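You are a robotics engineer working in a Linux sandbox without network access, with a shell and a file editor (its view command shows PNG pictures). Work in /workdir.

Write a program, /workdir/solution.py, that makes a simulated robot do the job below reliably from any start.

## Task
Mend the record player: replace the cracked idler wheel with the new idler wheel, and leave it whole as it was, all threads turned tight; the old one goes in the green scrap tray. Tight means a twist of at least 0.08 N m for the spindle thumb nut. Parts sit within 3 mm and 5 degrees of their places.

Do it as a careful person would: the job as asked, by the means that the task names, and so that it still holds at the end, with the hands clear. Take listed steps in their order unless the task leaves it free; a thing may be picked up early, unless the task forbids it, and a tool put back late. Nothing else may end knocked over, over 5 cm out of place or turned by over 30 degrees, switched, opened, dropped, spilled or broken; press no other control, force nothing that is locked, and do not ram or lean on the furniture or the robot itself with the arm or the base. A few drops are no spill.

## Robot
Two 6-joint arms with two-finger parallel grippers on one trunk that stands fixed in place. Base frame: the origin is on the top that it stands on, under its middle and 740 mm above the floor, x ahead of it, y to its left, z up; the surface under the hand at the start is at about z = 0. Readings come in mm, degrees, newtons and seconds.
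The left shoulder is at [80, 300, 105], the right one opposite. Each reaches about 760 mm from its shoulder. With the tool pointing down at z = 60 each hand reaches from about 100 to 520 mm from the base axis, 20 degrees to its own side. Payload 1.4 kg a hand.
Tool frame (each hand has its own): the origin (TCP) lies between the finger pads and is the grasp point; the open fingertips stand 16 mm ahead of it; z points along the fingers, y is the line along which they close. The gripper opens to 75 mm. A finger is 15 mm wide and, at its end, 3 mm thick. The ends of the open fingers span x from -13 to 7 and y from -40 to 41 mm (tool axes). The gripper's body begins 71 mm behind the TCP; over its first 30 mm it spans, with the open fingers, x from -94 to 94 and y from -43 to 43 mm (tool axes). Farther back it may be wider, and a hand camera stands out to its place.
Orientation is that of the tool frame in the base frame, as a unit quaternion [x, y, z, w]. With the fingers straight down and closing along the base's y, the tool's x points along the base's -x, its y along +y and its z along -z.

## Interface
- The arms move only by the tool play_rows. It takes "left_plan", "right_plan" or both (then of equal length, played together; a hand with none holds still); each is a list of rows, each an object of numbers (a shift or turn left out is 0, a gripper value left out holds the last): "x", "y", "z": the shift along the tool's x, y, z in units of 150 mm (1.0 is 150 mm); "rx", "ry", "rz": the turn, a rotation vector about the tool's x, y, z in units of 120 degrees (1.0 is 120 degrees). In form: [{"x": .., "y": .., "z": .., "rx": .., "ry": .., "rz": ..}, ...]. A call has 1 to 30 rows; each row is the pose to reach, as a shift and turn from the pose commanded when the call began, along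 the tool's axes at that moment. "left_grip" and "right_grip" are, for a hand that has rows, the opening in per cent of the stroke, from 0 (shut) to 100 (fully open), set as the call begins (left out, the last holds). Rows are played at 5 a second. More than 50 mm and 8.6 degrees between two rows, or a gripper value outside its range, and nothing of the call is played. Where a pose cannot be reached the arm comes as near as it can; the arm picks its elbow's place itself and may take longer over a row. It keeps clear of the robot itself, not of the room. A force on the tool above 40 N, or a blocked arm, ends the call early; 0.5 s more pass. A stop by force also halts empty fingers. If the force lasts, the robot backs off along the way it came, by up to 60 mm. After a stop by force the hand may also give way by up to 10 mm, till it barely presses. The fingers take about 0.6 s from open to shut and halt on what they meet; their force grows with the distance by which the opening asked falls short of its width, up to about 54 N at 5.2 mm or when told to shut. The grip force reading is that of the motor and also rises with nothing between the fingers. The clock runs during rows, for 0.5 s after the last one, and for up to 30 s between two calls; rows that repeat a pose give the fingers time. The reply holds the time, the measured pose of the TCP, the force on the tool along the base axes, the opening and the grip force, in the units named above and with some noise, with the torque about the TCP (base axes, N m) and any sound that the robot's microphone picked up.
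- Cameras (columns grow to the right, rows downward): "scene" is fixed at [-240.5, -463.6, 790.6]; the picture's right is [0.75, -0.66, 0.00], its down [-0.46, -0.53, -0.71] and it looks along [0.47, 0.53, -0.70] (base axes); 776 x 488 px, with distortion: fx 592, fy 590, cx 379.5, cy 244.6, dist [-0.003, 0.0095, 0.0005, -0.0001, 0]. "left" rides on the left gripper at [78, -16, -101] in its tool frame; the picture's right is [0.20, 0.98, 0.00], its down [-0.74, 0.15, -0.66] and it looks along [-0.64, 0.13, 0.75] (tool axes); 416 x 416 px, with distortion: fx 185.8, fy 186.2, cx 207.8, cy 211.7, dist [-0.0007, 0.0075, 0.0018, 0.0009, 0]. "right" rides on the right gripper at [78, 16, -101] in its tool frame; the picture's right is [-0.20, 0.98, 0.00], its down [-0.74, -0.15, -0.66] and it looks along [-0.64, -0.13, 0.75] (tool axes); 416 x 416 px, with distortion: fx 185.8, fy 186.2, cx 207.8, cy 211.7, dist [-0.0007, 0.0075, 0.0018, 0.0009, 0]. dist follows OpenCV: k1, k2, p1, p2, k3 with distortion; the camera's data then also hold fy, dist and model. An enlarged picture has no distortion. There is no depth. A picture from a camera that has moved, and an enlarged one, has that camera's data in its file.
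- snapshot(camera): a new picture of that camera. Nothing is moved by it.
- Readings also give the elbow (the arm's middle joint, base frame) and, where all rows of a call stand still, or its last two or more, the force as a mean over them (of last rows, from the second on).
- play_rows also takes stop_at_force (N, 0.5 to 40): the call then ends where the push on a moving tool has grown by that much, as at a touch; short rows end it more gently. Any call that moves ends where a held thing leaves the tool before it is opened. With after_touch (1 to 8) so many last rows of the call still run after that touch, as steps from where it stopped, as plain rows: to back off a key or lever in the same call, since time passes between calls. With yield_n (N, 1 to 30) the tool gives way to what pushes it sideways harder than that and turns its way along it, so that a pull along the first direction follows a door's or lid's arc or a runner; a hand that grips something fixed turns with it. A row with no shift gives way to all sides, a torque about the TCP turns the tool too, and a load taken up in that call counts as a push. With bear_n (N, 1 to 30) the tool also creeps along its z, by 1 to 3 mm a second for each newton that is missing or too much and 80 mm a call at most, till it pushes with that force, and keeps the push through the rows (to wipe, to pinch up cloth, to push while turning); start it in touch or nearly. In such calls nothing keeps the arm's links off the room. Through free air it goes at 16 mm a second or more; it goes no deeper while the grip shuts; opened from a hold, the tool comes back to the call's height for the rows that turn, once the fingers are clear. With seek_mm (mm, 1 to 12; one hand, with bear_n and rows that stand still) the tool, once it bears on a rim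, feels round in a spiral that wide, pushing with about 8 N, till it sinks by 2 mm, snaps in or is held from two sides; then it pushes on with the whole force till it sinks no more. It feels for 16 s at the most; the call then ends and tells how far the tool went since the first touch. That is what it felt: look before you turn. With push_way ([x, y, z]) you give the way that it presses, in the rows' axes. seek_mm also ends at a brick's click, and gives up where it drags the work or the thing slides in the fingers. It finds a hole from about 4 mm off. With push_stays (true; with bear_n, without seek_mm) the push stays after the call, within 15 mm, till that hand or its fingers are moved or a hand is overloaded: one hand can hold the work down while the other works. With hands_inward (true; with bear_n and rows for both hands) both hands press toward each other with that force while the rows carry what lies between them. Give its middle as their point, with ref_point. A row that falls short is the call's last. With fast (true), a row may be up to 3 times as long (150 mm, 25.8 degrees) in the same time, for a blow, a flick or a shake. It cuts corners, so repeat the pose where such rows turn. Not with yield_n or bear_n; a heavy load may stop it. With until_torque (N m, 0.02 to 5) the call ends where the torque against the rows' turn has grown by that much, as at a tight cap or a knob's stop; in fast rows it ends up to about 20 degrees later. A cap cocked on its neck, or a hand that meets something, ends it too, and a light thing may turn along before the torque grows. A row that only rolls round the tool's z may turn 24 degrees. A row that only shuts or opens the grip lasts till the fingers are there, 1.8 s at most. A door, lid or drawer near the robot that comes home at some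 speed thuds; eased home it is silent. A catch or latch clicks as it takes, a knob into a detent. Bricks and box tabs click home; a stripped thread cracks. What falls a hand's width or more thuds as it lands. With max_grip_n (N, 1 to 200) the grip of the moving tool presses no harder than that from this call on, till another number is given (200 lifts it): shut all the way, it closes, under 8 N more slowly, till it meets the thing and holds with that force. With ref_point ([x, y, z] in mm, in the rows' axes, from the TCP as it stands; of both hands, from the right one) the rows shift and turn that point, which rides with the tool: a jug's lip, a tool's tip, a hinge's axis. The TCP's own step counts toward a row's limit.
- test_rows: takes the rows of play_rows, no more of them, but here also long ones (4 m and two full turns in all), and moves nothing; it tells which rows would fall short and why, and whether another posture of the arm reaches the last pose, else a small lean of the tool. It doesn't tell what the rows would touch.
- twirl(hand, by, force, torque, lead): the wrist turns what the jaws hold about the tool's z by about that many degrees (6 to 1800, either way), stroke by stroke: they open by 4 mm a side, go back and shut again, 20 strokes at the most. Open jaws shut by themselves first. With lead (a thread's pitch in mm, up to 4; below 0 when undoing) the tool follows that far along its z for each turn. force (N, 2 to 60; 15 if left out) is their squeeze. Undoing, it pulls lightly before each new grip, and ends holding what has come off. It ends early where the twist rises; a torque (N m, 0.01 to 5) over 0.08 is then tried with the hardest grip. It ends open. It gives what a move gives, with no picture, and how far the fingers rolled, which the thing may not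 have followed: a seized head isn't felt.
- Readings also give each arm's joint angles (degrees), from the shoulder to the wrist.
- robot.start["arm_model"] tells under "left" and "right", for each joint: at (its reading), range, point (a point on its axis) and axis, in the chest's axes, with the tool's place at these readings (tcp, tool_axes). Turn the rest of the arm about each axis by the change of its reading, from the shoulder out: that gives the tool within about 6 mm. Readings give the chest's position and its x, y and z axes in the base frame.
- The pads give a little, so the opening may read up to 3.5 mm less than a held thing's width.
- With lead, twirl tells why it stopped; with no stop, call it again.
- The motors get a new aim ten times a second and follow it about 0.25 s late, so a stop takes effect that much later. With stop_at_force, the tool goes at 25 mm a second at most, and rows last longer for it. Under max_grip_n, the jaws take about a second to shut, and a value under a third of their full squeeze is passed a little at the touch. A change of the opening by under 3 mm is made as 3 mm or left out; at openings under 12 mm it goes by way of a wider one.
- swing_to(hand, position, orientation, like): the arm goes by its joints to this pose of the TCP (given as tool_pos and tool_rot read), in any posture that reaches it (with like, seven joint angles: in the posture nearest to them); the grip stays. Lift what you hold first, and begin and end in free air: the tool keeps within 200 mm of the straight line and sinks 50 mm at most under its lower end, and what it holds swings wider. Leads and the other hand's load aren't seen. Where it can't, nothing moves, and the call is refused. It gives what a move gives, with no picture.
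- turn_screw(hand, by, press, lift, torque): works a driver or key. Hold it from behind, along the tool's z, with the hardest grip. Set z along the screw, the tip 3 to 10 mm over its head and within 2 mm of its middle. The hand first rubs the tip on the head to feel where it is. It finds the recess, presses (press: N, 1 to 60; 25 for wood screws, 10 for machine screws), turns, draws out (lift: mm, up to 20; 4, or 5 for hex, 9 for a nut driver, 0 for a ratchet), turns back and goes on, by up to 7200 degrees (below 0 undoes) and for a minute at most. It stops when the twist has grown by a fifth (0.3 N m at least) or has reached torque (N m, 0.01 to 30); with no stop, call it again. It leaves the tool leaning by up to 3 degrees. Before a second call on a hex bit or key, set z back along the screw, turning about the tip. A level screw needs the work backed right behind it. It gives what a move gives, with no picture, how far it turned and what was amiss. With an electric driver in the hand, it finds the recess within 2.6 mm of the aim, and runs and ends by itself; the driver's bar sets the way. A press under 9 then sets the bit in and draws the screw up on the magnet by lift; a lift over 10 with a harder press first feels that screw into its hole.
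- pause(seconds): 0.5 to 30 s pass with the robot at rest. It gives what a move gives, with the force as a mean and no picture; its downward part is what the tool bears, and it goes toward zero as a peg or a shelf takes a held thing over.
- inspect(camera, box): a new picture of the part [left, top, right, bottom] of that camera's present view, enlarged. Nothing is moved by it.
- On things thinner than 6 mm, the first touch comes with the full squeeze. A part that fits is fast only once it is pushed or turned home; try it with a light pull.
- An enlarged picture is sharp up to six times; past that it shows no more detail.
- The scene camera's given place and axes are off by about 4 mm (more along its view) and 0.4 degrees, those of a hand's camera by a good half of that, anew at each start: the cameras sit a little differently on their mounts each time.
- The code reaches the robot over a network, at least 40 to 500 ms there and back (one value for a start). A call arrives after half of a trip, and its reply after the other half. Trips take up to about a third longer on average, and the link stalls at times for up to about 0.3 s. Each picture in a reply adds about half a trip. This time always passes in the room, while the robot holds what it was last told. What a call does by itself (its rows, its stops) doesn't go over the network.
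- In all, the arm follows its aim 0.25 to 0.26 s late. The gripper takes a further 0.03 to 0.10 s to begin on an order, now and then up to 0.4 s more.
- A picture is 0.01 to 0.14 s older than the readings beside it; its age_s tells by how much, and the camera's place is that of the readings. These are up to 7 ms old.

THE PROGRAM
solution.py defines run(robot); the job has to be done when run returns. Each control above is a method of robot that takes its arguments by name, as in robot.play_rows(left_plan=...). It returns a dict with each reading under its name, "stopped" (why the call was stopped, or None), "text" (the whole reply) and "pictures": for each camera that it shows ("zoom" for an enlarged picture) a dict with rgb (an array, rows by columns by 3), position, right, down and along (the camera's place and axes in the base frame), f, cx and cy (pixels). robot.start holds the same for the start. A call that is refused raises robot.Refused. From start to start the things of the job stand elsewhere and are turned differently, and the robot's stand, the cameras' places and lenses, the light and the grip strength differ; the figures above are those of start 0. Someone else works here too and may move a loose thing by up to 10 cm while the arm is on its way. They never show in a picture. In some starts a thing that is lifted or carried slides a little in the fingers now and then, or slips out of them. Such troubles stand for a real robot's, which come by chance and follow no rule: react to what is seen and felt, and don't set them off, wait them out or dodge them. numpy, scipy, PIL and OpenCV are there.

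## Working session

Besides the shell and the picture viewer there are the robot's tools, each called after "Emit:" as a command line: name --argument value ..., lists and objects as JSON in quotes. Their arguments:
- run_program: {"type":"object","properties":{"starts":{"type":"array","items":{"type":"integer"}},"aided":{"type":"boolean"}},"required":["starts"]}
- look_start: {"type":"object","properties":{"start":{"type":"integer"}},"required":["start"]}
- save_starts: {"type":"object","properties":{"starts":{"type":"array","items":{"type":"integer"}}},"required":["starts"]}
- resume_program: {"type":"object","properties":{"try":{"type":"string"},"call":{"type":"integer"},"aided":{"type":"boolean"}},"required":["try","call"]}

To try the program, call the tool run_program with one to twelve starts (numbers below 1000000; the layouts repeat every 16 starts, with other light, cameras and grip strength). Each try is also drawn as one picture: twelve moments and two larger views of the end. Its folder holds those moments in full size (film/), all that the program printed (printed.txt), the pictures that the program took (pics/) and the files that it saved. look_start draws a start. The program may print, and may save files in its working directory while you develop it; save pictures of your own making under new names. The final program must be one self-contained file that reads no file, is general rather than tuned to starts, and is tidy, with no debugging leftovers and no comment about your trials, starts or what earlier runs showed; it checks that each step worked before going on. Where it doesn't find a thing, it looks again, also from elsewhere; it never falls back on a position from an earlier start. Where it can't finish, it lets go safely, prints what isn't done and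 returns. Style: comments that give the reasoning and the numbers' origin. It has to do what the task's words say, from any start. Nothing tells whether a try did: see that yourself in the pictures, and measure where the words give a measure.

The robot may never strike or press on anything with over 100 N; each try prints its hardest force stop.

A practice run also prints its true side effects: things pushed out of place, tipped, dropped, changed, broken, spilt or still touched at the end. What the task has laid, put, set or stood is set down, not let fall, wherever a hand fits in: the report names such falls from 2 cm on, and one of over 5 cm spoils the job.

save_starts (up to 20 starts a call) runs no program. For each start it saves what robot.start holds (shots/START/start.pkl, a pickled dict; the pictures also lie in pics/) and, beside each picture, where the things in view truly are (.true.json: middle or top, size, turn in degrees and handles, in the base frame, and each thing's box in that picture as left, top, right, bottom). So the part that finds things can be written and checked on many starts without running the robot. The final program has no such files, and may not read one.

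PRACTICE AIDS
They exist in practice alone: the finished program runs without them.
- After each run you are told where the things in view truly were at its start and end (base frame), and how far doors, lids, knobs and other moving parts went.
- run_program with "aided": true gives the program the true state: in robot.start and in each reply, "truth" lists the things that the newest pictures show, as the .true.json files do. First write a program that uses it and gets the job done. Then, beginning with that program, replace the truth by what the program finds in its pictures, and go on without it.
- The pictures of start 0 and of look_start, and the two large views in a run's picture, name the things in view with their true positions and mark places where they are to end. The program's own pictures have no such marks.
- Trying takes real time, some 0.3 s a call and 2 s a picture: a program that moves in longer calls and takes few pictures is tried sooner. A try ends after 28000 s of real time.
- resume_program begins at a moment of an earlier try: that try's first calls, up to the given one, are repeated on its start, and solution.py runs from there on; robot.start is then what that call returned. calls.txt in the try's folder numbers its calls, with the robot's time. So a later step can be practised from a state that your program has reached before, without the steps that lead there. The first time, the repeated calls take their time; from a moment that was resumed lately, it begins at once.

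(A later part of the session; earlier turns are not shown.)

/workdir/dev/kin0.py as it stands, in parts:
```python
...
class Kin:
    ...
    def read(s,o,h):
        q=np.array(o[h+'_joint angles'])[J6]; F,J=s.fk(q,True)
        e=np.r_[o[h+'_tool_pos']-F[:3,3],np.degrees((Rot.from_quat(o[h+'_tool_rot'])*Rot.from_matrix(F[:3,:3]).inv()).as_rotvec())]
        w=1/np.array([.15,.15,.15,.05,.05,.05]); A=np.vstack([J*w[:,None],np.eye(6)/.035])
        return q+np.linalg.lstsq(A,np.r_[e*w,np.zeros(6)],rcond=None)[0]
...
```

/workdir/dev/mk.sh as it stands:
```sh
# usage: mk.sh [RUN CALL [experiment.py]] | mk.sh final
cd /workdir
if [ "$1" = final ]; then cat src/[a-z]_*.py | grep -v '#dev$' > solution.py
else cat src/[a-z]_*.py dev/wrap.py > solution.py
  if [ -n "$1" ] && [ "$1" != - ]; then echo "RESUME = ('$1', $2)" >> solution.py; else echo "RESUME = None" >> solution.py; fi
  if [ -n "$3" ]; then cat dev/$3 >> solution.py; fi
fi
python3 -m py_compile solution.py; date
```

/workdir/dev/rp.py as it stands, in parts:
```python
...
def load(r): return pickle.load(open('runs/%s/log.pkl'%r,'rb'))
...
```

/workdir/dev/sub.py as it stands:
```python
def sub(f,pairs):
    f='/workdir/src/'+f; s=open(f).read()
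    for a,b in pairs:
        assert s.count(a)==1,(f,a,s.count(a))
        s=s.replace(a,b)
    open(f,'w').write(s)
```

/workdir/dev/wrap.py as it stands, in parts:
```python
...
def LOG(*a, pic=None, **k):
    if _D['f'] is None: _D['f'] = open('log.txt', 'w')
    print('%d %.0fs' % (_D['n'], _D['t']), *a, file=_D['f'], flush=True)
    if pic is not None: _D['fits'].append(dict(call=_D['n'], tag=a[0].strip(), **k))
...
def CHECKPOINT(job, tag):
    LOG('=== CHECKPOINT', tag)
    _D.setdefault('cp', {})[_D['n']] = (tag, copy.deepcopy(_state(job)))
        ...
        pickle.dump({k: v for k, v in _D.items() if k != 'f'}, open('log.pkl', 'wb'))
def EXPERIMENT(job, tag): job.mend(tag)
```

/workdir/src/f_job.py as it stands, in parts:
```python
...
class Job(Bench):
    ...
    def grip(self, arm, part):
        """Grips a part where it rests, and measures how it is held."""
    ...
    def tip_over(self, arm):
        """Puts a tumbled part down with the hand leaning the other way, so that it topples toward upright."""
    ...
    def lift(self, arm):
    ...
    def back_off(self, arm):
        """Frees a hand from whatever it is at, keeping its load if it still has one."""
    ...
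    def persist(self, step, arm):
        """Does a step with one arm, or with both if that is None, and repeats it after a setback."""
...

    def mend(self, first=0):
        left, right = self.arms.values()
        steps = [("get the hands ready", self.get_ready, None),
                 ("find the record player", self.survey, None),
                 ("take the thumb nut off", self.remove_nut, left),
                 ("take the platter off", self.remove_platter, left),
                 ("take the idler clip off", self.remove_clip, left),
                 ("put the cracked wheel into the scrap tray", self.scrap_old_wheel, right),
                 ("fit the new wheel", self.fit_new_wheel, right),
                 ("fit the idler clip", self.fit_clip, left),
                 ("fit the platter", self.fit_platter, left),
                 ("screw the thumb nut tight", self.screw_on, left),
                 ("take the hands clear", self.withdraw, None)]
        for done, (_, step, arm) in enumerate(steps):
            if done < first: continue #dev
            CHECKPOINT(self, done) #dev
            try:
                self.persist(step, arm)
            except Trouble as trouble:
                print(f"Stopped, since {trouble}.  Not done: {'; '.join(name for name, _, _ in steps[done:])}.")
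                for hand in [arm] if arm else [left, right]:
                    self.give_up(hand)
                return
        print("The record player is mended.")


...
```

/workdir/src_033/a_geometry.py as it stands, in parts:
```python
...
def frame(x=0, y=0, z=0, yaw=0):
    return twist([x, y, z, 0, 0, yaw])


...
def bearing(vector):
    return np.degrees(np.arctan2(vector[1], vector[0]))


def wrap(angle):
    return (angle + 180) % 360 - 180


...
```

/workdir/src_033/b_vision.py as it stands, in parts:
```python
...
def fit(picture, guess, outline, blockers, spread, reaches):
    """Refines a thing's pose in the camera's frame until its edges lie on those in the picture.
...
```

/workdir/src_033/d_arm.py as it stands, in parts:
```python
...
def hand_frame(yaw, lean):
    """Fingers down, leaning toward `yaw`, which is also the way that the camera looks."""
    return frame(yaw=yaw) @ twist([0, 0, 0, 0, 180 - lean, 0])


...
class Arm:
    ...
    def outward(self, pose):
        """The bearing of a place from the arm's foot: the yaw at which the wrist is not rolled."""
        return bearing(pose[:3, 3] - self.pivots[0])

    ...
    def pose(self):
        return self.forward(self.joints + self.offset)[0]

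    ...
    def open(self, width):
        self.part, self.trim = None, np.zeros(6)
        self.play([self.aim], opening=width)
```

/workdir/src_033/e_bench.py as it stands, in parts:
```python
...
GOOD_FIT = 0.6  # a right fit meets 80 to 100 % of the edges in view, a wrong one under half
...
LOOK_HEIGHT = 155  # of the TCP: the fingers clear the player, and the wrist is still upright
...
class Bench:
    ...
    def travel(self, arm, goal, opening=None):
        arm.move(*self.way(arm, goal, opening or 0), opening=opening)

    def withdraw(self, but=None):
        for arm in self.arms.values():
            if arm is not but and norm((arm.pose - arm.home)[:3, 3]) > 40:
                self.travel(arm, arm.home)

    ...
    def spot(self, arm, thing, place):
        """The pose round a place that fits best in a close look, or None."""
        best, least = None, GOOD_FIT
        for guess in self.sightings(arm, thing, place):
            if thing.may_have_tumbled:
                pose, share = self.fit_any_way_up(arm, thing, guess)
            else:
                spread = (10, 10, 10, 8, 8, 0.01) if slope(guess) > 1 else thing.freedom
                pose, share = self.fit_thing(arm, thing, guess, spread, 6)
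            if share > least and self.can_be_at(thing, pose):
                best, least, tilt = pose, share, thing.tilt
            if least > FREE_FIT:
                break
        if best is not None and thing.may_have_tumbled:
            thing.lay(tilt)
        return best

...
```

Emit:
resume_program --try "030_start116" --call 334 --aided true

```text
start 116: the program ran to its end; ended at 360 s after 30 calls; force stops 0; side effects: none; picture: runs/034_start116/film.png
truly, at the start (base frame, mm): portable record player middle [249.0, 72.0, 56.0], turned -103.0 degrees; new idler wheel middle [152.0, -244.0, 5.0], turned -78.0 degrees; turntable platter middle [260.0, 103.0, 82.0], turned -103.0 degrees; spindle thumb nut middle [260.0, 103.0, 108.0], turned -103.0 degrees; scrap top [263.0, -175.0, 4.0], turned -90.0 degrees; tent card middle [428.0, -400.0, 25.0], turned -90.0 degrees; green scrap tray middle [263.0, -175.0, 11.0], turned -90.0 degrees; finished oil lamp middle [448.0, -520.0, 111.0], turned -120.0 degrees; shade ring middle [208.0, -390.0, 5.0], turned -70.0 degrees; leaflet middle [501.0, -5.0, 133.0], turned -91.0 degrees; china lamp font middle [178.0, -580.0, 48.0], turned -90.0 degrees; lamp burner middle [81.0, -446.0, 20.0], turned 50.0 degrees
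truly, at the end (base frame, mm): portable record player middle [249.0, 72.0, 56.0], turned -103.0 degrees; turntable platter middle [264.0, 318.0, 20.0], turned -52.0 degrees; idler clip middle [229.0, 148.0, 63.0], turned -17.0 degrees; spindle thumb nut middle [340.0, 222.0, 6.0], turned -39.0 degrees; cracked idler wheel middle [255.0, -178.0, 9.0], turned -149.0 degrees; scrap top [263.0, -175.0, 4.0], turned -90.0 degrees; shade ring middle [208.0, -390.0, 5.0], turned -70.0 degrees; green scrap tray middle [263.0, -175.0, 11.0], turned -90.0 degrees; tent card middle [428.0, -400.0, 25.0], turned -90.0 degrees; lamp burner middle [81.0, -446.0, 20.0], turned 50.0 degrees; finished oil lamp middle [448.0, -520.0, 111.0], turned -120.0 degrees; china lamp font middle [178.0, -580.0, 48.0], turned -90.0 degrees; leaflet middle [501.0, -5.0, 133.0], turned -91.0 degrees
```

```bash
cd /workdir && cut -c1-190 runs/034_start116/log.txt
```

```text
336 337s   turn 0 slope 0 room 12.0 10
338 340s   find idler clip [222.04 146.92  57.8 ] [(array([224., 146.,  58.]), 1.0), (array([252., 103.,  58.]), 0.96), (array([218.,  93.,  58.]), 0.8)]
339 340s   measure idler clip 1e-06 share 0.92 [-1.87  0.28  3.28 -0.03  0.11  0.  ]
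339 340s   found idler clip [222.3  146.67  57.8 ] slope 0.0
342 340s   turn 9 slope 38 room -19.6 10
344 345s   player left share 0.86 0.91 [1.75 1.55 1.11 0.03 1.25 0.06]
345 345s   measure idler clip 1e-06 share 1.00 [ 0.92  1.32 -0.03  0.    0.    0.  ]
347 346s   player left share 0.85 0.94 [ 0.18 -0.59  0.33  0.08 -0.03  0.09]
348 346s   measure idler clip 1e-06 share 0.96 [ 1.69 -0.97  0.02 -0.    0.   -0.  ]
350 349s   player left share 0.80 0.91 [-0.2   0.61  0.4  -0.26 -0.35  0.11]
351 349s   measure idler clip 1e-06 share 0.86 [ 0.7  -0.01  0.05 -0.   -0.   -0.  ]
351 349s reach [ 0.44 -0.9   1.84 -0.52 -0.07  0.06]
353 351s   player left share 0.80 0.93 [-0.14  0.01  0.17  0.07 -0.05  0.08]
354 351s   measure idler clip 1e-06 share 0.86 [-0.14  0.07  0.02 -0.   -0.   -0.  ]
354 351s reach [ 1.14 -0.97  1.55 -0.48 -0.46  0.15]
356 353s   player left share 0.80 0.92 [-0.17  0.52 -0.16  0.02 -0.05 -0.18]
357 353s   measure idler clip 1e-06 share 0.88 [-1.43  0.73 -0.06  0.    0.    0.  ]
357 353s reach [-2.38 -1.17 -0.36 -0.29 -0.14 -0.64]
359 356s   player left share 0.79 0.91 [ 0.2   0.72  0.26 -0.23  0.03  0.02]
360 356s   measure idler clip 1e-06 share 0.83 [ 1.64 -0.66  0.03  0.   -0.   -0.  ]
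360 356s reach [ 4.01 -0.52  2.5  -0.06 -0.27  0.32]
360 356s SETBACK the hand does not get to the idler clip
```

```bash
cd /workdir && python3 dev/fo.py 3 034_start116:345,348,351,354,357,360 && python3 - <<'E'
import pickle,numpy as np
d=pickle.load(open('/workdir/runs/034_start116/log.pkl','rb'))
for i,(n,k,o) in enumerate(d['calls']):
    if i>=340 and n=='play_rows':
        print(i,o['left_joint angles'],o['left_tool_pos'],o['left_wrist_force'],o['left_gripper_width'],[ (t['centre'],t['tilt']) for t in o.get('truth',[]) if 'clip' in t['name']])
print(d['calls'][0][2]['arm_model']['left']['range'])
E
```

```text
343 [48.7, -40.2, 0.0, 139.3, 40.8, 97.2, 8.5] [217.4, 142.8, 115.5] [1.3, -1.6, 1.6] 32.3 [([229.0, 148.0, 63.0], 0)]
346 [48.6, -41.1, 0.0, 143.5, 36.4, 97.3, 8.6] [219.1, 141.9, 101.2] [1.1, -0.9, 1.2] 32.3 [([229.0, 148.0, 63.0], 0)]
349 [47.9, -39.3, 0.0, 146.0, 32.9, 96.8, 8.1] [222.4, 140.6, 85.7] [-1.4, -1.2, 2.4] 32.3 [([229.0, 148.0, 63.0], 0)]
352 [47.8, -39.3, 0.0, 145.7, 33.4, 96.5, 8.2] [221.4, 140.7, 85.7] [-1.2, -0.3, 2.7] 32.3 [([229.0, 148.0, 63.0], 0)]
355 [47.7, -39.3, 0.0, 145.5, 33.4, 97.0, 8.5] [223.1, 141.4, 87.6] [0.6, 0.6, 1.8] 32.3 [([229.0, 148.0, 63.0], 0)]
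358 [48.7, -40.1, 0.0, 146.4, 33.2, 96.6, 8.7] [217.7, 139.6, 85.2] [-1.3, 2.2, 3.3] 32.3 [([229.0, 148.0, 63.0], 0)]
362 [48.5, -40.1, 0.0, 146.4, 33.2, 96.7, 8.6] [218.6, 140.1, 85.5] [0.5, -0.3, 0.1] 44.4 [([229.0, 148.0, 63.0], 0)]
363 [48.6, -39.5, 0.0, 138.5, 40.7, 96.5, 8.5] [218.6, 138.8, 118.7] [0.4, 1.8, -1.6] 44.4 [([229.0, 148.0, 63.0], 0)]
[[-148.0, 173.0], [-88.0, 118.0], [0.0, 0.0], [2.0, 175.0], [-88.0, 88.0], [2.0, 178.0], [-118.0, 118.0]]
```

View /workdir/m.png

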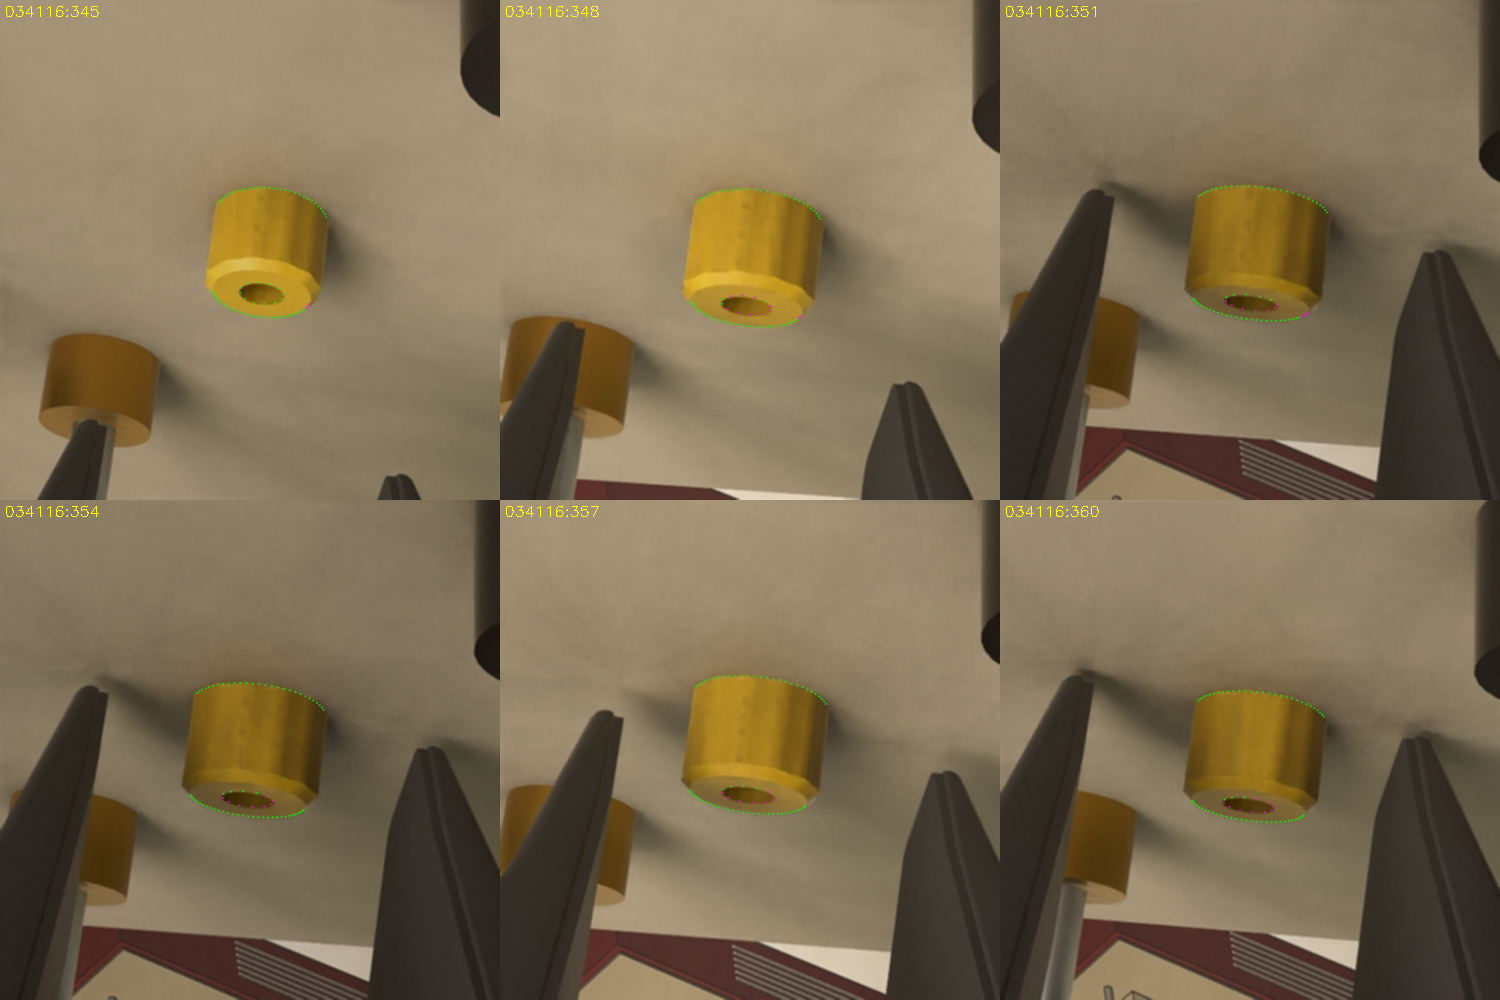

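```bash
cd /workdir && cat > dev/x10b.py <<'E'
# tumble the clip the wrong way, take pictures of each posture, then let the program right and fit it
def truth_of(job,part):
    o=job.robot.snapshot(camera='scene')
    LOG("  truth",part.name,[(t['centre'],t['tilt'],t['yaw']) for t in o.get('truth',[]) if part.name.split()[-1] in t['name']])
def wrong_way(job,arm,part):
    global lean_of
    orig=lean_of; lean_of=lambda h: wrap(orig(h)+180); job.check_hold=lambda arm: True
    try:
        for _ in range(4):
            try:
                part.tilt=part.tilt or 1e-6
                job.grip(arm,part); job.lift(arm); job.tip_over(arm); break
            except Setback as e:
                LOG("SETBACK",e); job.back_off(arm)
    finally: lean_of=orig; del job.check_hold
    part.may_have_tumbled=True; truth_of(job,part)
def views(job,arm,part):
    at=part.pose[:3,3].copy()
    for roll,d in ((-80,0),(20,-20),(70,10)):
        over=frame(at[0]+d,at[1]-d/2,LOOK_HEIGHT)
        job.travel(arm,over@hand_frame(arm.outward(over)+roll,0),75)
        p=job.spot(arm,part,at); 
        LOG("VIEW",part.name,part.tilt,None if p is None else (p[:3,3],bearing(p[:3,0])))
def EXPERIMENT(job,tag):
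    arm=job.arms['left']; job.withdraw(but=arm); part=job.clip
    for k in range(2):
        wrong_way(job,arm,part); views(job,arm,part)
    CHECKPOINT(job,7)
    job.persist(job.fit_clip,arm); truth_of(job,part)
E
sh dev/mk.sh 030_start116 334 x10b.py
```

```text
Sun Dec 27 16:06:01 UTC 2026
```

Emit:
resume_program --try "030_start116" --call 334 --aided true

```text
start 116: the program ran to its end; ended at 572 s after 256 calls; force stops 0; side effects: none; picture: runs/035_start116/film.png
truly, at the start (base frame, mm): portable record player middle [249.0, 72.0, 56.0], turned -103.0 degrees; new idler wheel middle [152.0, -244.0, 5.0], turned -78.0 degrees; turntable platter middle [260.0, 103.0, 82.0], turned -103.0 degrees; spindle thumb nut middle [260.0, 103.0, 108.0], turned -103.0 degrees; scrap top [263.0, -175.0, 4.0], turned -90.0 degrees; tent card middle [428.0, -400.0, 25.0], turned -90.0 degrees; green scrap tray middle [263.0, -175.0, 11.0], turned -90.0 degrees; finished oil lamp middle [448.0, -520.0, 111.0], turned -120.0 degrees; shade ring middle [208.0, -390.0, 5.0], turned -70.0 degrees; leaflet middle [501.0, -5.0, 133.0], turned -91.0 degrees; china lamp font middle [178.0, -580.0, 48.0], turned -90.0 degrees; lamp burner middle [81.0, -446.0, 20.0], turned 50.0 degrees
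truly, at the end (base frame, mm): portable record player middle [249.0, 72.0, 56.0], turned -103.0 degrees; new idler wheel middle [215.0, 75.0, 66.0], turned -59.0 degrees; turntable platter middle [264.0, 318.0, 20.0], turned -52.0 degrees; idler clip middle [215.0, 75.0, 77.0], turned -39.0 degrees; spindle thumb nut middle [340.0, 222.0, 6.0], turned -39.0 degrees; cracked idler wheel middle [255.0, -178.0, 9.0], turned -149.0 degrees; scrap top [263.0, -175.0, 4.0], turned -90.0 degrees; shade ring middle [208.0, -390.0, 5.0], turned -70.0 degrees; green scrap tray middle [263.0, -175.0, 11.0], turned -90.0 degrees; tent card middle [428.0, -400.0, 25.0], turned -90.0 degrees; lamp burner middle [81.0, -446.0, 20.0], turned 50.0 degrees; leaflet middle [501.0, -5.0, 133.0], turned -91.0 degrees; finished oil lamp middle [448.0, -520.0, 111.0], turned -120.0 degrees; china lamp font middle [178.0, -580.0, 48.0], turned -90.0 degrees
```

```bash
cd /workdir && grep -E 'SETBACK|truth|VIEW|found|tip |top\?|shut|CHECK|seated|turn ' runs/035_start116/log.txt | cut -c1-170
```

```text
336 337s   turn 0 slope 0 room 12.0 10
339 340s   found idler clip [222.32 146.67  57.8 ] slope 0.0
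342 340s   turn 9 slope 38 room -19.6 10
358 355s shut idler clip 11.9
361 358s tip -38.0 -104.34859055709683 [0.61 0.   0.79] [-0.61  0.   -0.79]
362 358s   turn 50 slope 38 room 11.2 10
370 369s   truth idler clip [([231.0, 146.0, 65.0], 90, 97.0)]
375 374s VIEW idler clip 90 (array([228.73, 144.32,  61.97]), np.float64(9.157820813639846))
380 380s VIEW idler clip 90 (array([228.52, 144.28,  60.62]), np.float64(8.101358669527508))
385 384s VIEW idler clip 90 (array([228.69, 145.6 ,  59.74]), np.float64(9.481537209535455))
386 384s   turn 0 slope 0 room 12.0 10
391 390s   found idler clip [228.12 142.45  57.8 ] slope 90.0
392 390s   turn 50 slope 38 room -2.2 10
395 395s SETBACK the idler clip is not where it was
400 400s   turn 0 slope 0 room 12.0 10
411 403s   found idler clip [224.76 144.96  57.8 ] slope 90.0
412 403s   turn 50 slope 38 room -7.2 10
415 411s SETBACK the idler clip is not where it was
420 416s   turn 0 slope 0 room 12.0 10
425 419s   found idler clip [224.77 144.94  57.8 ] slope 90.0
426 419s   turn 50 slope 0 room -9.9 10
439 432s shut idler clip 12.1
442 435s tip -38.0 -52.371454988436085 [1.   0.   0.01] [-1.    0.03 -0.01]
443 435s   turn 60 slope 38 room 11.0 10
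451 444s   truth idler clip [([237.0, 147.0, 63.0], 180, 159.0)]
457 451s   top? 0.19 0.003
457 451s VIEW idler clip 180 (array([234.23, 147.65,  67.53]), np.float64(0.0016660988691024293))
463 457s   top? 0.16 0.003
463 457s VIEW idler clip 180 (array([230.41, 147.13,  66.82]), np.float64(-0.0009770795578230198))
469 461s   top? 0.17 0.003
469 461s VIEW idler clip 180 (array([231.24, 144.36,  65.39]), np.float64(-0.00032640382881421855))
469 461s === CHECKPOINT 7
470 461s   turn 0 slope 0 room 12.0 10
476 467s   top? 0.18 0.002
476 467s   found idler clip [230.31 146.25  66.87] slope 180.3
477 467s   turn -1 slope 38 room -19.4 10
490 484s shut idler clip 11.7
492 485s tip -38.0 -106.75408189270016 [0.58 0.   0.82] [ 0.58 -0.01  0.82]
493 485s   turn 50 slope 38 room 11.2 10
503 498s   turn 0 slope 0 room 12.0 10
508 502s   found idler clip [228.92 144.68  57.8 ] slope 90.0
509 502s   turn 50 slope 38 room -2.2 10
525 517s shut idler clip 12.1
528 519s tip -38.0 -13.902232331207635 [ 0.79  0.   -0.62] [ 0.79 -0.05 -0.62]
529 519s   turn 50 slope 38 room 11.2 10
538 531s   turn 0 slope 0 room 12.0 10
544 534s   top? 0.94 0.004
544 534s   found idler clip [225.67 144.83  57.8 ] slope 0.0
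545 534s   turn -10 slope 0 room 11.8 10
555 545s shut idler clip 12.8
559 547s   turn -20 slope 1 room 9.6 10
589 572s seated 0.3 snap
590 572s   truth idler clip [([215.0, 75.0, 77.0], 0, -39.0)]
```

```bash
cd /workdir && python3 - <<'E'
exec(open('/workdir/dev/sub.py').read())
sub('f_job.py',[("def mend(self, first=0):","def mend(self):"),("if done < first: continue #dev","if done < FIRST[0]: continue #dev")])
sub('e_bench.py',[("        best, least = None, GOOD_FIT\n","        best, least, tilt = None, GOOD_FIT, 0\n")])
s=open('dev/wrap.py').read()
s=s.replace("def EXPERIMENT(job, tag): job.mend(tag)","FIRST=[0]\ndef EXPERIMENT(job, tag): FIRST[0]=tag; job.mend()")
open('dev/wrap.py','w').write(s)
E
grep -ln 'mend(' dev/*.py; sh dev/mk.sh final; awk 'length>120{print FILENAME": "FNR": "length}' solution.py; wc solution.py; python3 -m pyflakes solution.py 2>&1 | head; python3 -m pycodestyle --max-line-length=120 solution.py 2>&1 | head; grep -n 'LOG\|CHECKPOINT\|truth\|#dev\|open(' solution.py
```

```text
dev/final_022.py
dev/rp.py
dev/t16.py
dev/wrap.py
dev/x11.py
dev/x2.py
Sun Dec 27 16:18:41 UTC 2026
solution.py: 925: 121
 1642 10207 81250 solution.py
python3.13: No module named pyflakes
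python3.13: No module named pycodestyle
746:    def open(self, width):
1321:        arm.open(part.width + 12)
1505:            arm.open(STROKE)
1552:        arm.open(44)
1572:                arm.open(min(arm.width + 12, STROKE))
```

```bash
cd /workdir && sed -n 921,927p solution.py && python3 - <<'E'
import ast,re,collections
src=open('/workdir/solution.py').read(); t=ast.parse(src)
names=collections.Counter(re.findall(r'[A-Za-z_]\w*',src))
print([n for n,c in names.items() if c==1 and any(isinstance(x,(ast.FunctionDef,ast.ClassDef)) and x.name==n or isinstance(x,ast.Name) and x.id==n and isinstance(x.ctx,ast.Store) or isinstance(x,ast.Attribute) and x.attr==n and isinstance(x.ctx,ast.Store) for x in ast.walk(t))])
for f in ast.walk(t):
    if isinstance(f,ast.FunctionDef):
        st={x.id for x in ast.walk(f) if isinstance(x,ast.Name) and isinstance(x.ctx,ast.Store)}|{a.arg for a in f.args.args+f.args.kwonlyargs}
        ld={x.id for x in ast.walk(f) if isinstance(x,ast.Name) and isinstance(x.ctx,ast.Load)}
        u=st-ld-{'_','self'}
        if u: print(f.name,u)
E
```

```text
        blockers = self.blockers(arm, guess @ inv(self.player.pose))
        spread = (15, 15, 15, 4, 4, 4) if rough else (3, 3, 3, 0.7, 0.7, 0.7)
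        # A wide search can catch on the wrong one of parallel edges, so a narrow one competes.
        seen, share = max((fit(picture, guess, self.player.outline, blockers, spread, reaches)
                           for reaches in ((16, 12, 8, 5, 3, 3), (8, 5, 3, 3), (4, 3, 2.5))), key=lambda found: found[1])
        # The platter fits at any yaw, so the deck has to bear the pose out by itself.
        blockers = self.blockers(arm, seen @ inv(self.player.pose))
[]
nut_outline {'eye'}
old_wheel_outline {'eye'}
remove_platter {'arm'}
remove_clip {'arm'}
```

```bash
cd /workdir && python3 - <<'E'
exec(open('/workdir/dev/sub.py').read())
sub('e_bench.py',[("""        seen, share = max((fit(picture, guess, self.player.outline, blockers, spread, reaches)
                           for reaches in ((16, 12, 8, 5, 3, 3), (8, 5, 3, 3), (4, 3, 2.5))), key=lambda found: found[1])
""","""        fits = [fit(picture, guess, self.player.outline, blockers, spread, reaches)
                for reaches in ((16, 12, 8, 5, 3, 3), (8, 5, 3, 3), (4, 3, 2.5))]
        seen, share = max(fits, key=lambda found: found[1])
""")])
E
sh dev/mk.sh - 0 x9.py; cat dev/inj.sh
```

```text
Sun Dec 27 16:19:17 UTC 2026
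# inj.sh RUNPREFIX : injected slips and what came of them
for d in /workdir/runs/$1*; do echo "== ${d##*/}"; grep -E "INJECT|truth|SETBACK|found|Error" $d/log.txt | grep -v "injected slip" | sed 's/[][(),]/ /g; s/\.[0-9]* / /g; s/\.[0-9]*$//' | awk '/INJECT/{printf "\n%s %s I(%d,%d,%d)", $1, $4, $(NF-2), $(NF-1), $NF; inj=1; next} /truth/{printf " T(%s,%s,%s/%s)", $4,$5,$6,$7; next} /found/{ if(inj) printf " F(%d,%d,%d/%d)", $(NF-4),$(NF-3),$(NF-2),$NF; inj=0; next} {n=$1;$1="";$2="";$3=""; printf " !%s%s", n, substr($0,1,45); inj=1}' | tr -s ' '; echo; tail -1 $d/printed.txt | cut -c1-70; done
```

Emit:
run_program --starts '[66,67,71,78,64,73]' --aided true

```text
start 66: the program ran to its end; ended at 273 s after 213 calls; force stops 0; side effects: none; picture: runs/036_start66/film.png
truly, at the start (base frame, mm): portable record player middle [250.0, 95.0, 56.0], turned -82.0 degrees; new idler wheel middle [61.0, -89.0, 5.0], turned -78.0 degrees; turntable platter middle [249.0, 128.0, 82.0], turned -82.0 degrees; spindle thumb nut middle [249.0, 128.0, 108.0], turned -82.0 degrees; scrap top [263.0, -175.0, 4.0], turned -90.0 degrees; tent card middle [428.0, -400.0, 25.0], turned -90.0 degrees; green scrap tray middle [263.0, -175.0, 11.0], turned -90.0 degrees; finished oil lamp middle [448.0, -520.0, 111.0], turned -120.0 degrees; shade ring middle [208.0, -390.0, 5.0], turned -70.0 degrees; leaflet middle [506.0, 64.0, 133.0], turned -85.0 degrees; china lamp font middle [178.0, -580.0, 48.0], turned -90.0 degrees; lamp burner middle [81.0, -446.0, 20.0], turned 50.0 degrees
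truly, at the end (base frame, mm): portable record player middle [250.0, 95.0, 56.0], turned -82.0 degrees; new idler wheel middle [61.0, -89.0, 5.0], turned -78.0 degrees; turntable platter middle [249.0, 128.0, 82.0], turned -82.0 degrees; spindle thumb nut middle [384.0, 250.0, 12.0], turned -48.0 degrees; scrap top [263.0, -175.0, 4.0], turned -90.0 degrees; shade ring middle [208.0, -390.0, 5.0], turned -70.0 degrees; green scrap tray middle [263.0, -175.0, 11.0], turned -90.0 degrees; tent card middle [428.0, -400.0, 25.0], turned -90.0 degrees; lamp burner middle [81.0, -446.0, 20.0], turned 50.0 degrees; finished oil lamp middle [448.0, -520.0, 111.0], turned -120.0 degrees; china lamp font middle [178.0, -580.0, 48.0], turned -90.0 degrees; leaflet middle [506.0, 64.0, 133.0], turned -85.0 degrees
Stopped, since the thumb nut is not to be found.  Not done: take the thumb nut off; take the platter off; take the idler clip off; put the cracked wheel into the scrap tray; fit the new wheel; fit the idler clip; fit the platter; screw the thumb nut tight; take the hands clear.

start 67: the program ran to its end; ended at 581 s after 762 calls; force stops 0; side effects: none; picture: runs/036_start67/film.png
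truly, at the start (base frame, mm): portable record player middle [197.0, 85.0, 56.0], turned -102.0 degrees; new idler wheel middle [139.0, -185.0, 5.0], turned -51.0 degrees; turntable platter middle [208.0, 116.0, 82.0], turned -102.0 degrees; spindle thumb nut middle [208.0, 116.0, 108.0], turned -102.0 degrees; scrap top [263.0, -175.0, 4.0], turned -90.0 degrees; green scrap tray middle [263.0, -175.0, 11.0], turned -90.0 degrees; shade ring middle [208.0, -390.0, 5.0], turned -70.0 degrees; tent card middle [428.0, -400.0, 25.0], turned -90.0 degrees; finished oil lamp middle [448.0, -520.0, 111.0], turned -120.0 degrees; lamp burner middle [81.0, -446.0, 20.0], turned 50.0 degrees; leaflet middle [455.0, -35.0, 133.0], turned -96.0 degrees; china lamp font middle [178.0, -580.0, 48.0], turned -90.0 degrees
truly, at the end (base frame, mm): portable record player middle [197.0, 85.0, 56.0], turned -102.0 degrees; new idler wheel middle [139.0, -185.0, 5.0], turned -51.0 degrees; turntable platter middle [224.0, 343.0, 20.0], turned -24.0 degrees; idler clip middle [168.0, 111.0, 72.0], turned -121.0 degrees; spindle thumb nut middle [282.0, 239.0, 6.0], turned -40.0 degrees; cracked idler wheel middle [163.0, 86.0, 66.0], turned -102.0 degrees; scrap top [263.0, -175.0, 4.0], turned -90.0 degrees; shade ring middle [208.0, -390.0, 5.0], turned -70.0 degrees; green scrap tray middle [263.0, -175.0, 11.0], turned -90.0 degrees; tent card middle [428.0, -400.0, 25.0], turned -90.0 degrees; lamp burner middle [81.0, -446.0, 20.0], turned 50.0 degrees; finished oil lamp middle [448.0, -520.0, 111.0], turned -120.0 degrees; china lamp font middle [178.0, -580.0, 48.0], turned -90.0 degrees; leaflet middle [455.0, -35.0, 133.0], turned -96.0 degrees
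Stopped, since the idler clip is not where it was.  Not done: take the idler clip off; put the cracked wheel into the scrap tray; fit the new wheel; fit the idler clip; fit the platter; screw the thumb nut tight; take the hands clear.

start 71: the program ran to its end; ended at 1011 s after 991 calls; force stops 0; side effects: none; picture: runs/036_start71/film.png
truly, at the start (base frame, mm): portable record player middle [248.0, 51.0, 56.0], turned -76.0 degrees; new idler wheel middle [70.0, -85.0, 5.0], turned -66.0 degrees; turntable platter middle [245.0, 83.0, 82.0], turned -76.0 degrees; spindle thumb nut middle [245.0, 83.0, 108.0], turned -76.0 degrees; scrap top [263.0, -175.0, 4.0], turned -90.0 degrees; tent card middle [428.0, -400.0, 25.0], turned -90.0 degrees; green scrap tray middle [263.0, -175.0, 11.0], turned -90.0 degrees; finished oil lamp middle [448.0, -520.0, 111.0], turned -120.0 degrees; leaflet middle [522.0, -99.0, 133.0], turned -94.0 degrees; shade ring middle [208.0, -390.0, 5.0], turned -70.0 degrees; china lamp font middle [178.0, -580.0, 48.0], turned -90.0 degrees; lamp burner middle [81.0, -446.0, 20.0], turned 50.0 degrees
truly, at the end (base frame, mm): portable record player middle [248.0, 51.0, 56.0], turned -76.0 degrees; turntable platter middle [245.0, 84.0, 82.0], turned -77.0 degrees; spindle thumb nut middle [245.0, 83.0, 108.0], turned -44.0 degrees; cracked idler wheel middle [257.0, -176.0, 9.0], turned -160.0 degrees; scrap top [263.0, -175.0, 4.0], turned -90.0 degrees; shade ring middle [208.0, -390.0, 5.0], turned -70.0 degrees; green scrap tray middle [263.0, -175.0, 11.0], turned -90.0 degrees; tent card middle [428.0, -400.0, 25.0], turned -90.0 degrees; lamp burner middle [81.0, -446.0, 20.0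], turned 50.0 degrees; finished oil lamp middle [448.0, -520.0, 111.0], turned -120.0 degrees; china lamp font middle [178.0, -580.0, 48.0], turned -90.0 degrees; leaflet middle [522.0, -99.0, 133.0], turned -94.0 degrees
The record player is mended.

start 78: the program ran to its end; ended at 741 s after 716 calls; force stops 0; side effects: none; picture: runs/036_start78/film.png
truly, at the start (base frame, mm): portable record player middle [235.0, 74.0, 56.0], turned -59.0 degrees; new idler wheel middle [109.0, -171.0, 5.0], turned -93.0 degrees; turntable platter middle [222.0, 103.0, 82.0], turned -59.0 degrees; spindle thumb nut middle [222.0, 103.0, 108.0], turned -59.0 degrees; scrap top [263.0, -175.0, 4.0], turned -90.0 degrees; tent card middle [428.0, -400.0, 25.0], turned -90.0 degrees; green scrap tray middle [263.0, -175.0, 11.0], turned -90.0 degrees; finished oil lamp middle [448.0, -520.0, 111.0], turned -120.0 degrees; shade ring middle [208.0, -390.0, 5.0], turned -70.0 degrees; leaflet middle [507.0, 21.0, 133.0], turned -90.0 degrees
truly, at the end (base frame, mm): portable record player middle [235.0, 74.0, 56.0], turned -59.0 degrees; turntable platter middle [222.0, 104.0, 82.0], turned -61.0 degrees; spindle thumb nut middle [222.0, 103.0, 108.0], turned -112.0 degrees; cracked idler wheel middle [258.0, -177.0, 9.0], turned -174.0 degrees; scrap top [263.0, -175.0, 4.0], turned -90.0 degrees; shade ring middle [208.0, -390.0, 5.0], turned -70.0 degrees; green scrap tray middle [263.0, -175.0, 11.0], turned -90.0 degrees; tent card middle [428.0, -400.0, 25.0], turned -90.0 degrees; lamp burner middle [81.0, -446.0, 20.0], turned 50.0 degrees; finished oil lamp middle [448.0, -520.0, 111.0], turned -120.0 degrees; china lamp font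 middle [178.0, -580.0, 48.0], turned -90.0 degrees; leaflet middle [507.0, 21.0, 133.0], turned -90.0 degrees
The record player is mended.

start 64: the program ran to its end; ended at 607 s after 546 calls; force stops 0; side effects: none; picture: runs/036_start64/film.png
truly, at the start (base frame, mm): portable record player middle [259.0, 67.0, 56.0], turned -96.0 degrees; new idler wheel middle [135.0, -215.0, 5.0], turned -92.0 degrees; turntable platter middle [266.0, 98.0, 82.0], turned -96.0 degrees; spindle thumb nut middle [266.0, 98.0, 108.0], turned -96.0 degrees; scrap top [263.0, -175.0, 4.0], turned -90.0 degrees; tent card middle [428.0, -400.0, 25.0], turned -90.0 degrees; green scrap tray middle [263.0, -175.0, 11.0], turned -90.0 degrees; finished oil lamp middle [448.0, -520.0, 111.0], turned -120.0 degrees; shade ring middle [208.0, -390.0, 5.0], turned -70.0 degrees; leaflet middle [521.0, 51.0, 133.0], turned -92.0 degrees; china lamp font middle [178.0, -580.0, 48.0], turned -90.0 degrees; lamp burner middle [81.0, -446.0, 20.0], turned 50.0 degrees
truly, at the end (base frame, mm): portable record player middle [259.0, 67.0, 56.0], turned -96.0 degrees; new idler wheel middle [225.0, 65.0, 66.0], turned -109.0 degrees; turntable platter middle [249.0, 321.0, 20.0], turned -46.0 degrees; idler clip middle [227.0, 75.0, 75.0], turned -87.0 degrees; spindle thumb nut middle [333.0, 228.0, 6.0], turned -30.0 degrees; cracked idler wheel middle [257.0, -178.0, 9.0], turned 157.0 degrees; scrap top [263.0, -176.0, 4.0], turned -90.0 degrees; green scrap tray middle [263.0, -176.0, 11.0], turned -90.0 degrees; shade ring middle [208.0, -390.0, 5.0], turned -70.0 degrees; tent card middle [428.0, -400.0, 25.0], turned -90.0 degrees; lamp burner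 middle [81.0, -446.0, 20.0], turned 50.0 degrees; finished oil lamp middle [448.0, -520.0, 111.0], turned -120.0 degrees; china lamp font middle [178.0, -580.0, 48.0], turned -90.0 degrees; leaflet middle [521.0, 51.0, 133.0], turned -92.0 degrees
Stopped, since the idler clip is not to be found.  Not done: fit the idler clip; fit the platter; screw the thumb nut tight; take the hands clear.

start 73: the program ran to its end; ended at 614 s after 567 calls; force stops 0; side effects: none; picture: runs/036_start73/film.png
truly, at the start (base frame, mm): portable record player middle [230.0, 65.0, 56.0], turned -59.0 degrees; new idler wheel middle [142.0, -203.0, 5.0], turned -107.0 degrees; turntable platter middle [217.0, 95.0, 82.0], turned -59.0 degrees; spindle thumb nut middle [217.0, 95.0, 108.0], turned -59.0 degrees; scrap top [263.0, -175.0, 4.0], turned -90.0 degrees; tent card middle [428.0, -400.0, 25.0], turned -90.0 degrees; green scrap tray middle [263.0, -175.0, 11.0], turned -90.0 degrees; finished oil lamp middle [448.0, -520.0, 111.0], turned -120.0 degrees; leaflet middle [522.0, 83.0, 133.0], turned -91.0 degrees; shade ring middle [208.0, -390.0, 5.0], turned -70.0 degrees
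truly, at the end (base frame, mm): portable record player middle [230.0, 65.0, 56.0], turned -59.0 degrees; new idler wheel middle [204.0, 43.0, 66.0], turned -8.0 degrees; turntable platter middle [232.0, 334.0, 20.0], turned 10.0 degrees; idler clip middle [198.0, 52.0, 75.0], turned 9.0 degrees; spindle thumb nut middle [325.0, 217.0, 6.0], turned -50.0 degrees; cracked idler wheel middle [257.0, -177.0, 9.0], turned 176.0 degrees; scrap top [263.0, -175.0, 4.0], turned -90.0 degrees; shade ring middle [208.0, -390.0, 5.0], turned -70.0 degrees; green scrap tray middle [263.0, -175.0, 11.0], turned -90.0 degrees; tent card middle [428.0, -400.0, 25.0], turned -90.0 degrees; finished oil lamp middle [448.0, -520.0, 111.0], turned -120.0 degrees; china lamp font middle [178.0, -580.0, 48.0], turned -90.0 degrees; leaflet middle [522.0, 83.0, 133.0], turned -91.0 degrees
Stopped, since the idler clip is not where it was.  Not done: fit the idler clip; fit the platter; screw the thumb nut tight; take the hands clear.
```

```bash
cd /workdir && sh dev/inj.sh 036_
```

```text
== 036_start64

181 cracked I(246,14,115) T(250,23,63/0) F(247,-186,0/0)
218 cracked I(245,-190,84) T(260,-177,9/0) F(246,-185,0/0)
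342 idler I(223,64,94) T(227,75,75/12) F(223,66,69/180) !372 the idler clip is not where it was F(224,67,69/180) !400 the idler clip is not where it was
Stopped, since the idler clip is not to be found.  Not done: fit the i
== 036_start66

102 thumb I(308,193,136) T(384,250,12/144)
Stopped, since the thumb nut is not to be found.  Not done: take the t
== 036_start67

155 idler I(163,101,91) T(168,111,72/25) F(162,106,57/180) !217 the idler clip is not where it was F(166,99,57/90) !312 the idler clip is out of reach F(166,99,57/90) !408 the idler clip is out of reach F(166,99,57/90) !504 the idler clip is out of reach F(166,100,57/90) !600 the idler clip is out of reach F(166,100,57/90) !695 the idler clip is out of reach F(161,106,57/180) !757 the idler clip is not where it was
Stopped, since the idler clip is not where it was.  Not done: take the
== 036_start71

146 idler I(214,45,95) T(215,52,74/0) F(215,47,69/0)
185 idler I(217,52,95) T(225,79,63/0) F(224,75,57/0)
249 cracked I(258,-180,90) T(259,-178,9/0) F(257,-179,0/0)
329 new I(210,-18,118) T(211,-17,63/0) F(208,-21,57/0) !349 the new wheel is not where it was F(211,-22,57/0)
398 new I(215,16,118) T(216,16,71/26) F(213,14,68/25) !423 the new wheel is not where it was F(213,14,67/24) !441 the new wheel is not where it was F(215,15,67/25)
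528 idler I(204,86,93) T(203,94,63/0) F(202,89,57/0)
557 idler I(211,58,93) T(203,79,63/0) F(203,76,57/0) !646 the thumb nut is out of reach F(323,174,0/90) !709 the thumb nut is out of reach F(208,203,0/0)
783 thumb I(281,253,18) T(282,257,6/0) F(280,255,0/0)
813 thumb I(286,253,95) T(282,257,6/0) F(280,254,0/0)
The record player is mended.
== 036_start73

106 thumb I(334,211,112) T(326,217,6/0) F(332,211,0/0)
177 idler I(176,87,96) T(171,95,63/0) F(177,90,57/0)
241 cracked I(266,-186,78) T(261,-180,9/0) F(261,-182,0/0)
310 new I(151,-193,35) T(149,-188,5/0) F(150,-196,0/0)
385 idler I(204,44,94) T(198,52,75/11) F(203,47,69/180) !426 the idler clip is not where it was F(202,46,69/180) !447 the idler clip is not where it was F(203,47,69/180) !471 the idler clip is not where it was F(200,46,69/180) !499 the idler clip is not where it was F(202,46,69/180) !520 the idler clip is not where it was F(201,46,69/180) !541 the idler clip is not where it was F(201,47,69/180) !562 the idler clip is not where it was
Stopped, since the idler clip is not where it was.  Not done: fit the 
== 036_start78

99 thumb I(327,235,136) T(328,230,6/0) F(325,236,0/0)
182 idler I(195,73,97) T(172,85,65/90) F(171,86,57/90)
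281 cracked I(271,-175,83) T(260,-179,9/0) F(270,-170,0/0)
375 idler I(200,69,92) T(207,65,76/90) F(204,65,69/90) !404 the idler clip is not where it was F(204,67,69/90)
435 idler I(186,88,89) T(175,82,63/0) F(173,82,57/0) !540 the thumb nut slipped out of the fingers F(337,239,0/90)
The record player is mended.
```

```bash
cd /workdir && awk '/INJECT/{p=1} p' runs/036_start66/log.txt | cut -c1-200 | head -70
```

```text
102 175s INJECT thumb nut [308.27 193.07 136.14]
105 179s !! snapshot ['taken']
105 179s   truth [([384.0, 250.0, 12.0], 144)]
105 179s SETBACK injected slip
109 182s   turn 0 slope 0 room 12.0 10
111 186s   find thumb nut [325.72 226.03   0.  ] [(array([484., 212.,   0.]), 1.0), (array([383., 261.,   0.]), 0.97), (array([258., 220.,  58.]), 0.44)]
112 186s   measure thumb nut  share 0.36 [ 1.05  0.36 -1.08  0.04  0.14  0.  ]
113 186s   measure thumb nut 180 share 0.41 [ 1.42  0.51 -1.29  0.16  0.04 -0.  ]
114 186s   measure thumb nut 90 share 0.42 [-4.98  1.28 -1.54  0.01 -0.05 38.11]
115 186s   measure thumb nut  share 0.36 [-2.21 -0.7  -0.89 -0.03  0.08 -0.  ]
116 186s   measure thumb nut 180 share 0.41 [-2.47 -2.97 -1.99 -0.07 -0.04  0.  ]
117 186s   measure thumb nut 90 share 0.53 [ -5.63  -4.24  -1.92  -0.01  -0.04 -33.91]
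118 186s   scene thumb nut [(array([ 253., -399.,    0.]), 0.94), (array([ 256., -382.,    0.]), 0.82), (array([184., -39.,   0.]), 0.7)]
119 186s   turn 0 slope 15 room 12.0 10
121 196s   find thumb nut [ 253. -399.    0.] [(array([ 262., -392.,    0.]), 0.82), (array([ 188., -412.,    0.]), 0.75), (array([ 253., -411.,    0.]), 0.7)]
122 196s   measure thumb nut  share 0.32 [-2.27  1.23 -0.02 -0.13  0.18 -0.  ]
123 196s   measure thumb nut 180 share 0.25 [ 0.12 -0.53 -0.2   0.1  -0.05  0.  ]
124 196s   measure thumb nut 90 share 0.34 [ -2.    -3.44  -0.26  -0.02  -0.03 -58.07]
125 196s   measure thumb nut  share 0.32 [ 0.6   2.53  0.17 -0.1   0.    0.  ]
126 196s   measure thumb nut 180 share 0.16 [-1.55  1.85  0.14 -0.04  0.16 -0.  ]
127 196s   measure thumb nut 90 share 0.24 [ 0.56 -0.12 -0.21 -0.02  0.04 66.8 ]
128 196s   measure thumb nut  share 0.34 [ 0.06 -0.49 -0.09  0.1   0.18  0.  ]
129 196s   measure thumb nut 180 share 0.23 [-0.22 -0.72 -0.01  0.08  0.2   0.  ]
130 196s   measure thumb nut 90 share 0.26 [-1.69  5.41  0.01 -0.03  0.03 86.68]
131 196s   turn 0 slope 15 room 12.0 10
133 204s   find thumb nut [ 256.  -382.5    0. ] [(array([ 271., -405.,    0.]), 0.9), (array([ 266., -420.,    0.]), 0.81), (array([ 222., -440.,    0.]), 0.75)]
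134 204s   measure thumb nut  share 0.14 [-5.13 -3.97 -0.32  0.05  0.04  0.  ]
135 204s   measure thumb nut 180 share 0.16 [-1.38 -1.13  0.41 -0.01 -0.02  0.  ]
136 204s   measure thumb nut 90 share 0.26 [ -6.87   4.6   -0.59  -0.02  -0.08 -32.15]
137 204s   measure thumb nut  share 0.22 [-2.01 -0.27 -0.35  0.07  0.06 -0.  ]
138 204s   measure thumb nut 180 share 0.23 [-4.84  2.88  2.04 -0.2  -0.12 -0.  ]
139 204s   measure thumb nut 90 share 0.21 [ -6.56   5.78  -1.17  -0.05  -0.09 -56.69]
140 204s   measure thumb nut  share 0.17 [ 1.82  0.37  0.17 -0.01  0.02 -0.  ]
141 204s   measure thumb nut 180 share 0.17 [ 0.8  -0.87 -0.34  0.07  0.06 -0.  ]
142 204s   measure thumb nut 90 share 0.22 [ -3.48   7.7    1.05   0.04   0.16 -28.26]
143 204s   turn 0 slope 15 room 12.0 10
145 213s   find thumb nut [184. -39.   0.] [(array([180., -40.,   0.]), 0.44), (array([190., -54.,   0.]), 0.4), (array([175., -21.,  58.]), 0.4)]
146 213s   turn 0 slope 0 room 12.0 10
148 216s   find thumb nut [240  90   0] [(array([375., 249.,   0.]), 0.75), (array([321., 228.,  58.]), 0.4), (array([316., 243.,   0.]), 0.38)]
149 216s   measure thumb nut  share 0.38 [ 0.13  4.4  -0.21 -0.12  0.03  0.  ]
150 216s   measure thumb nut 180 share 0.37 [-0.36  1.18 -0.45  0.02  0.05  0.  ]
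151 216s   measure thumb nut 90 share 0.39 [   3.36    6.1     0.38   -0.     -0.   -150.33]
152 216s   turn 0 slope 0 room 12.0 10
154 221s   find thumb nut [250 230   0] [(array([380., 260.,   0.]), 1.0), (array([175., 206.,   0.]), 0.65), (array([224., 215.,   0.]), 0.64)]
155 221s   measure thumb nut  share 0.43 [ 1.45  0.39  2.   -0.01 -0.2   0.  ]
156 221s   measure thumb nut 180 share 0.53 [ 3.05 -0.97 -0.36  0.06  0.17  0.  ]
157 221s   measure thumb nut 90 share 0.52 [-2.12 -1.61 -0.82 -0.01  0.03 27.6 ]
158 221s   measure thumb nut  share 0.14 [-1.4  -3.83  0.04  0.   -0.    0.  ]
159 221s   measure thumb nut 180 share 0.12 [ 1.   -4.12  0.04  0.   -0.03  0.  ]
160 221s   measure thumb nut 90 share 0.41 [-1.45 -1.18  0.02 -0.01  0.   94.55]
161 221s   measure thumb nut  share 0.09 [-1.14 -3.52  0.    0.   -0.    0.  ]
162 221s   measure thumb nut 180 share 0.08 [ 0.59 -3.26  0.07  0.01  0.01  0.  ]
163 221s   measure thumb nut 90 share 0.40 [ 2.72 -5.88  0.04  0.01 -0.01 10.59]
164 221s   turn 0 slope 0 room 12.0 10
166 230s   find thumb nut [270 330   0] [(array([381., 252.,   0.]), 0.84), (array([333., 222.,   0.]), 0.78), (array([282., 410.,   0.]), 0.64)]
167 230s   measure thumb nut  share 0.30 [ 1.34 -2.25 -0.02  0.03 -0.   -0.  ]
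168 230s   measure thumb nut 180 share 0.25 [ 1.15  0.37 -0.28  0.01  0.03  0.  ]
169 230s   measure thumb nut 90 share 0.53 [ -2.3    4.73  -0.68  -0.04   0.02 144.79]
170 230s   measure thumb nut  share 0.00 [ 0.  0.  0. -0. -0.  0.]
171 230s   measure thumb nut 180 share 0.00 [ 0.  0.  0. -0. -0.  0.]
172 230s   measure thumb nut 90 share 0.00 [ 0.  0.  0. -0. -0.  0.]
173 230s   measure thumb nut  share 0.21 [ 4.93  2.06  0.26  0.   -0.   -0.  ]
174 230s   measure thumb nut 180 share 0.09 [ 4.91  1.02 -0.11 -0.02  0.03 -0.  ]
175 230s   measure thumb nut 90 share 0.22 [-0.33  3.07  0.04 -0.01 -0.09 -0.86]
176 230s   turn 0 slope 0 room 12.0 10
178 240s   find thumb nut [160 130   0] [(array([136., 196.,  58.]), 0.55), (array([163.,  38.,   0.]), 0.49), (array([136., 193.,   0.]), 0.49)]
179 240s   measure thumb nut  share 0.18 [ 0.53 -1.08  0.61  0.   -0.    0.  ]
180 240s   measure thumb nut 180 share 0.18 [-3.01 -0.87 -0.27  0.07 -0.01  0.  ]
181 240s   measure thumb nut 90 share 0.25 [  0.65   1.05  -0.05  -0.04  -0.06 -76.44]
182 240s   measure thumb nut  share 0.18 [ 4.9  -1.24  0.05  0.    0.01  0.  ]
```

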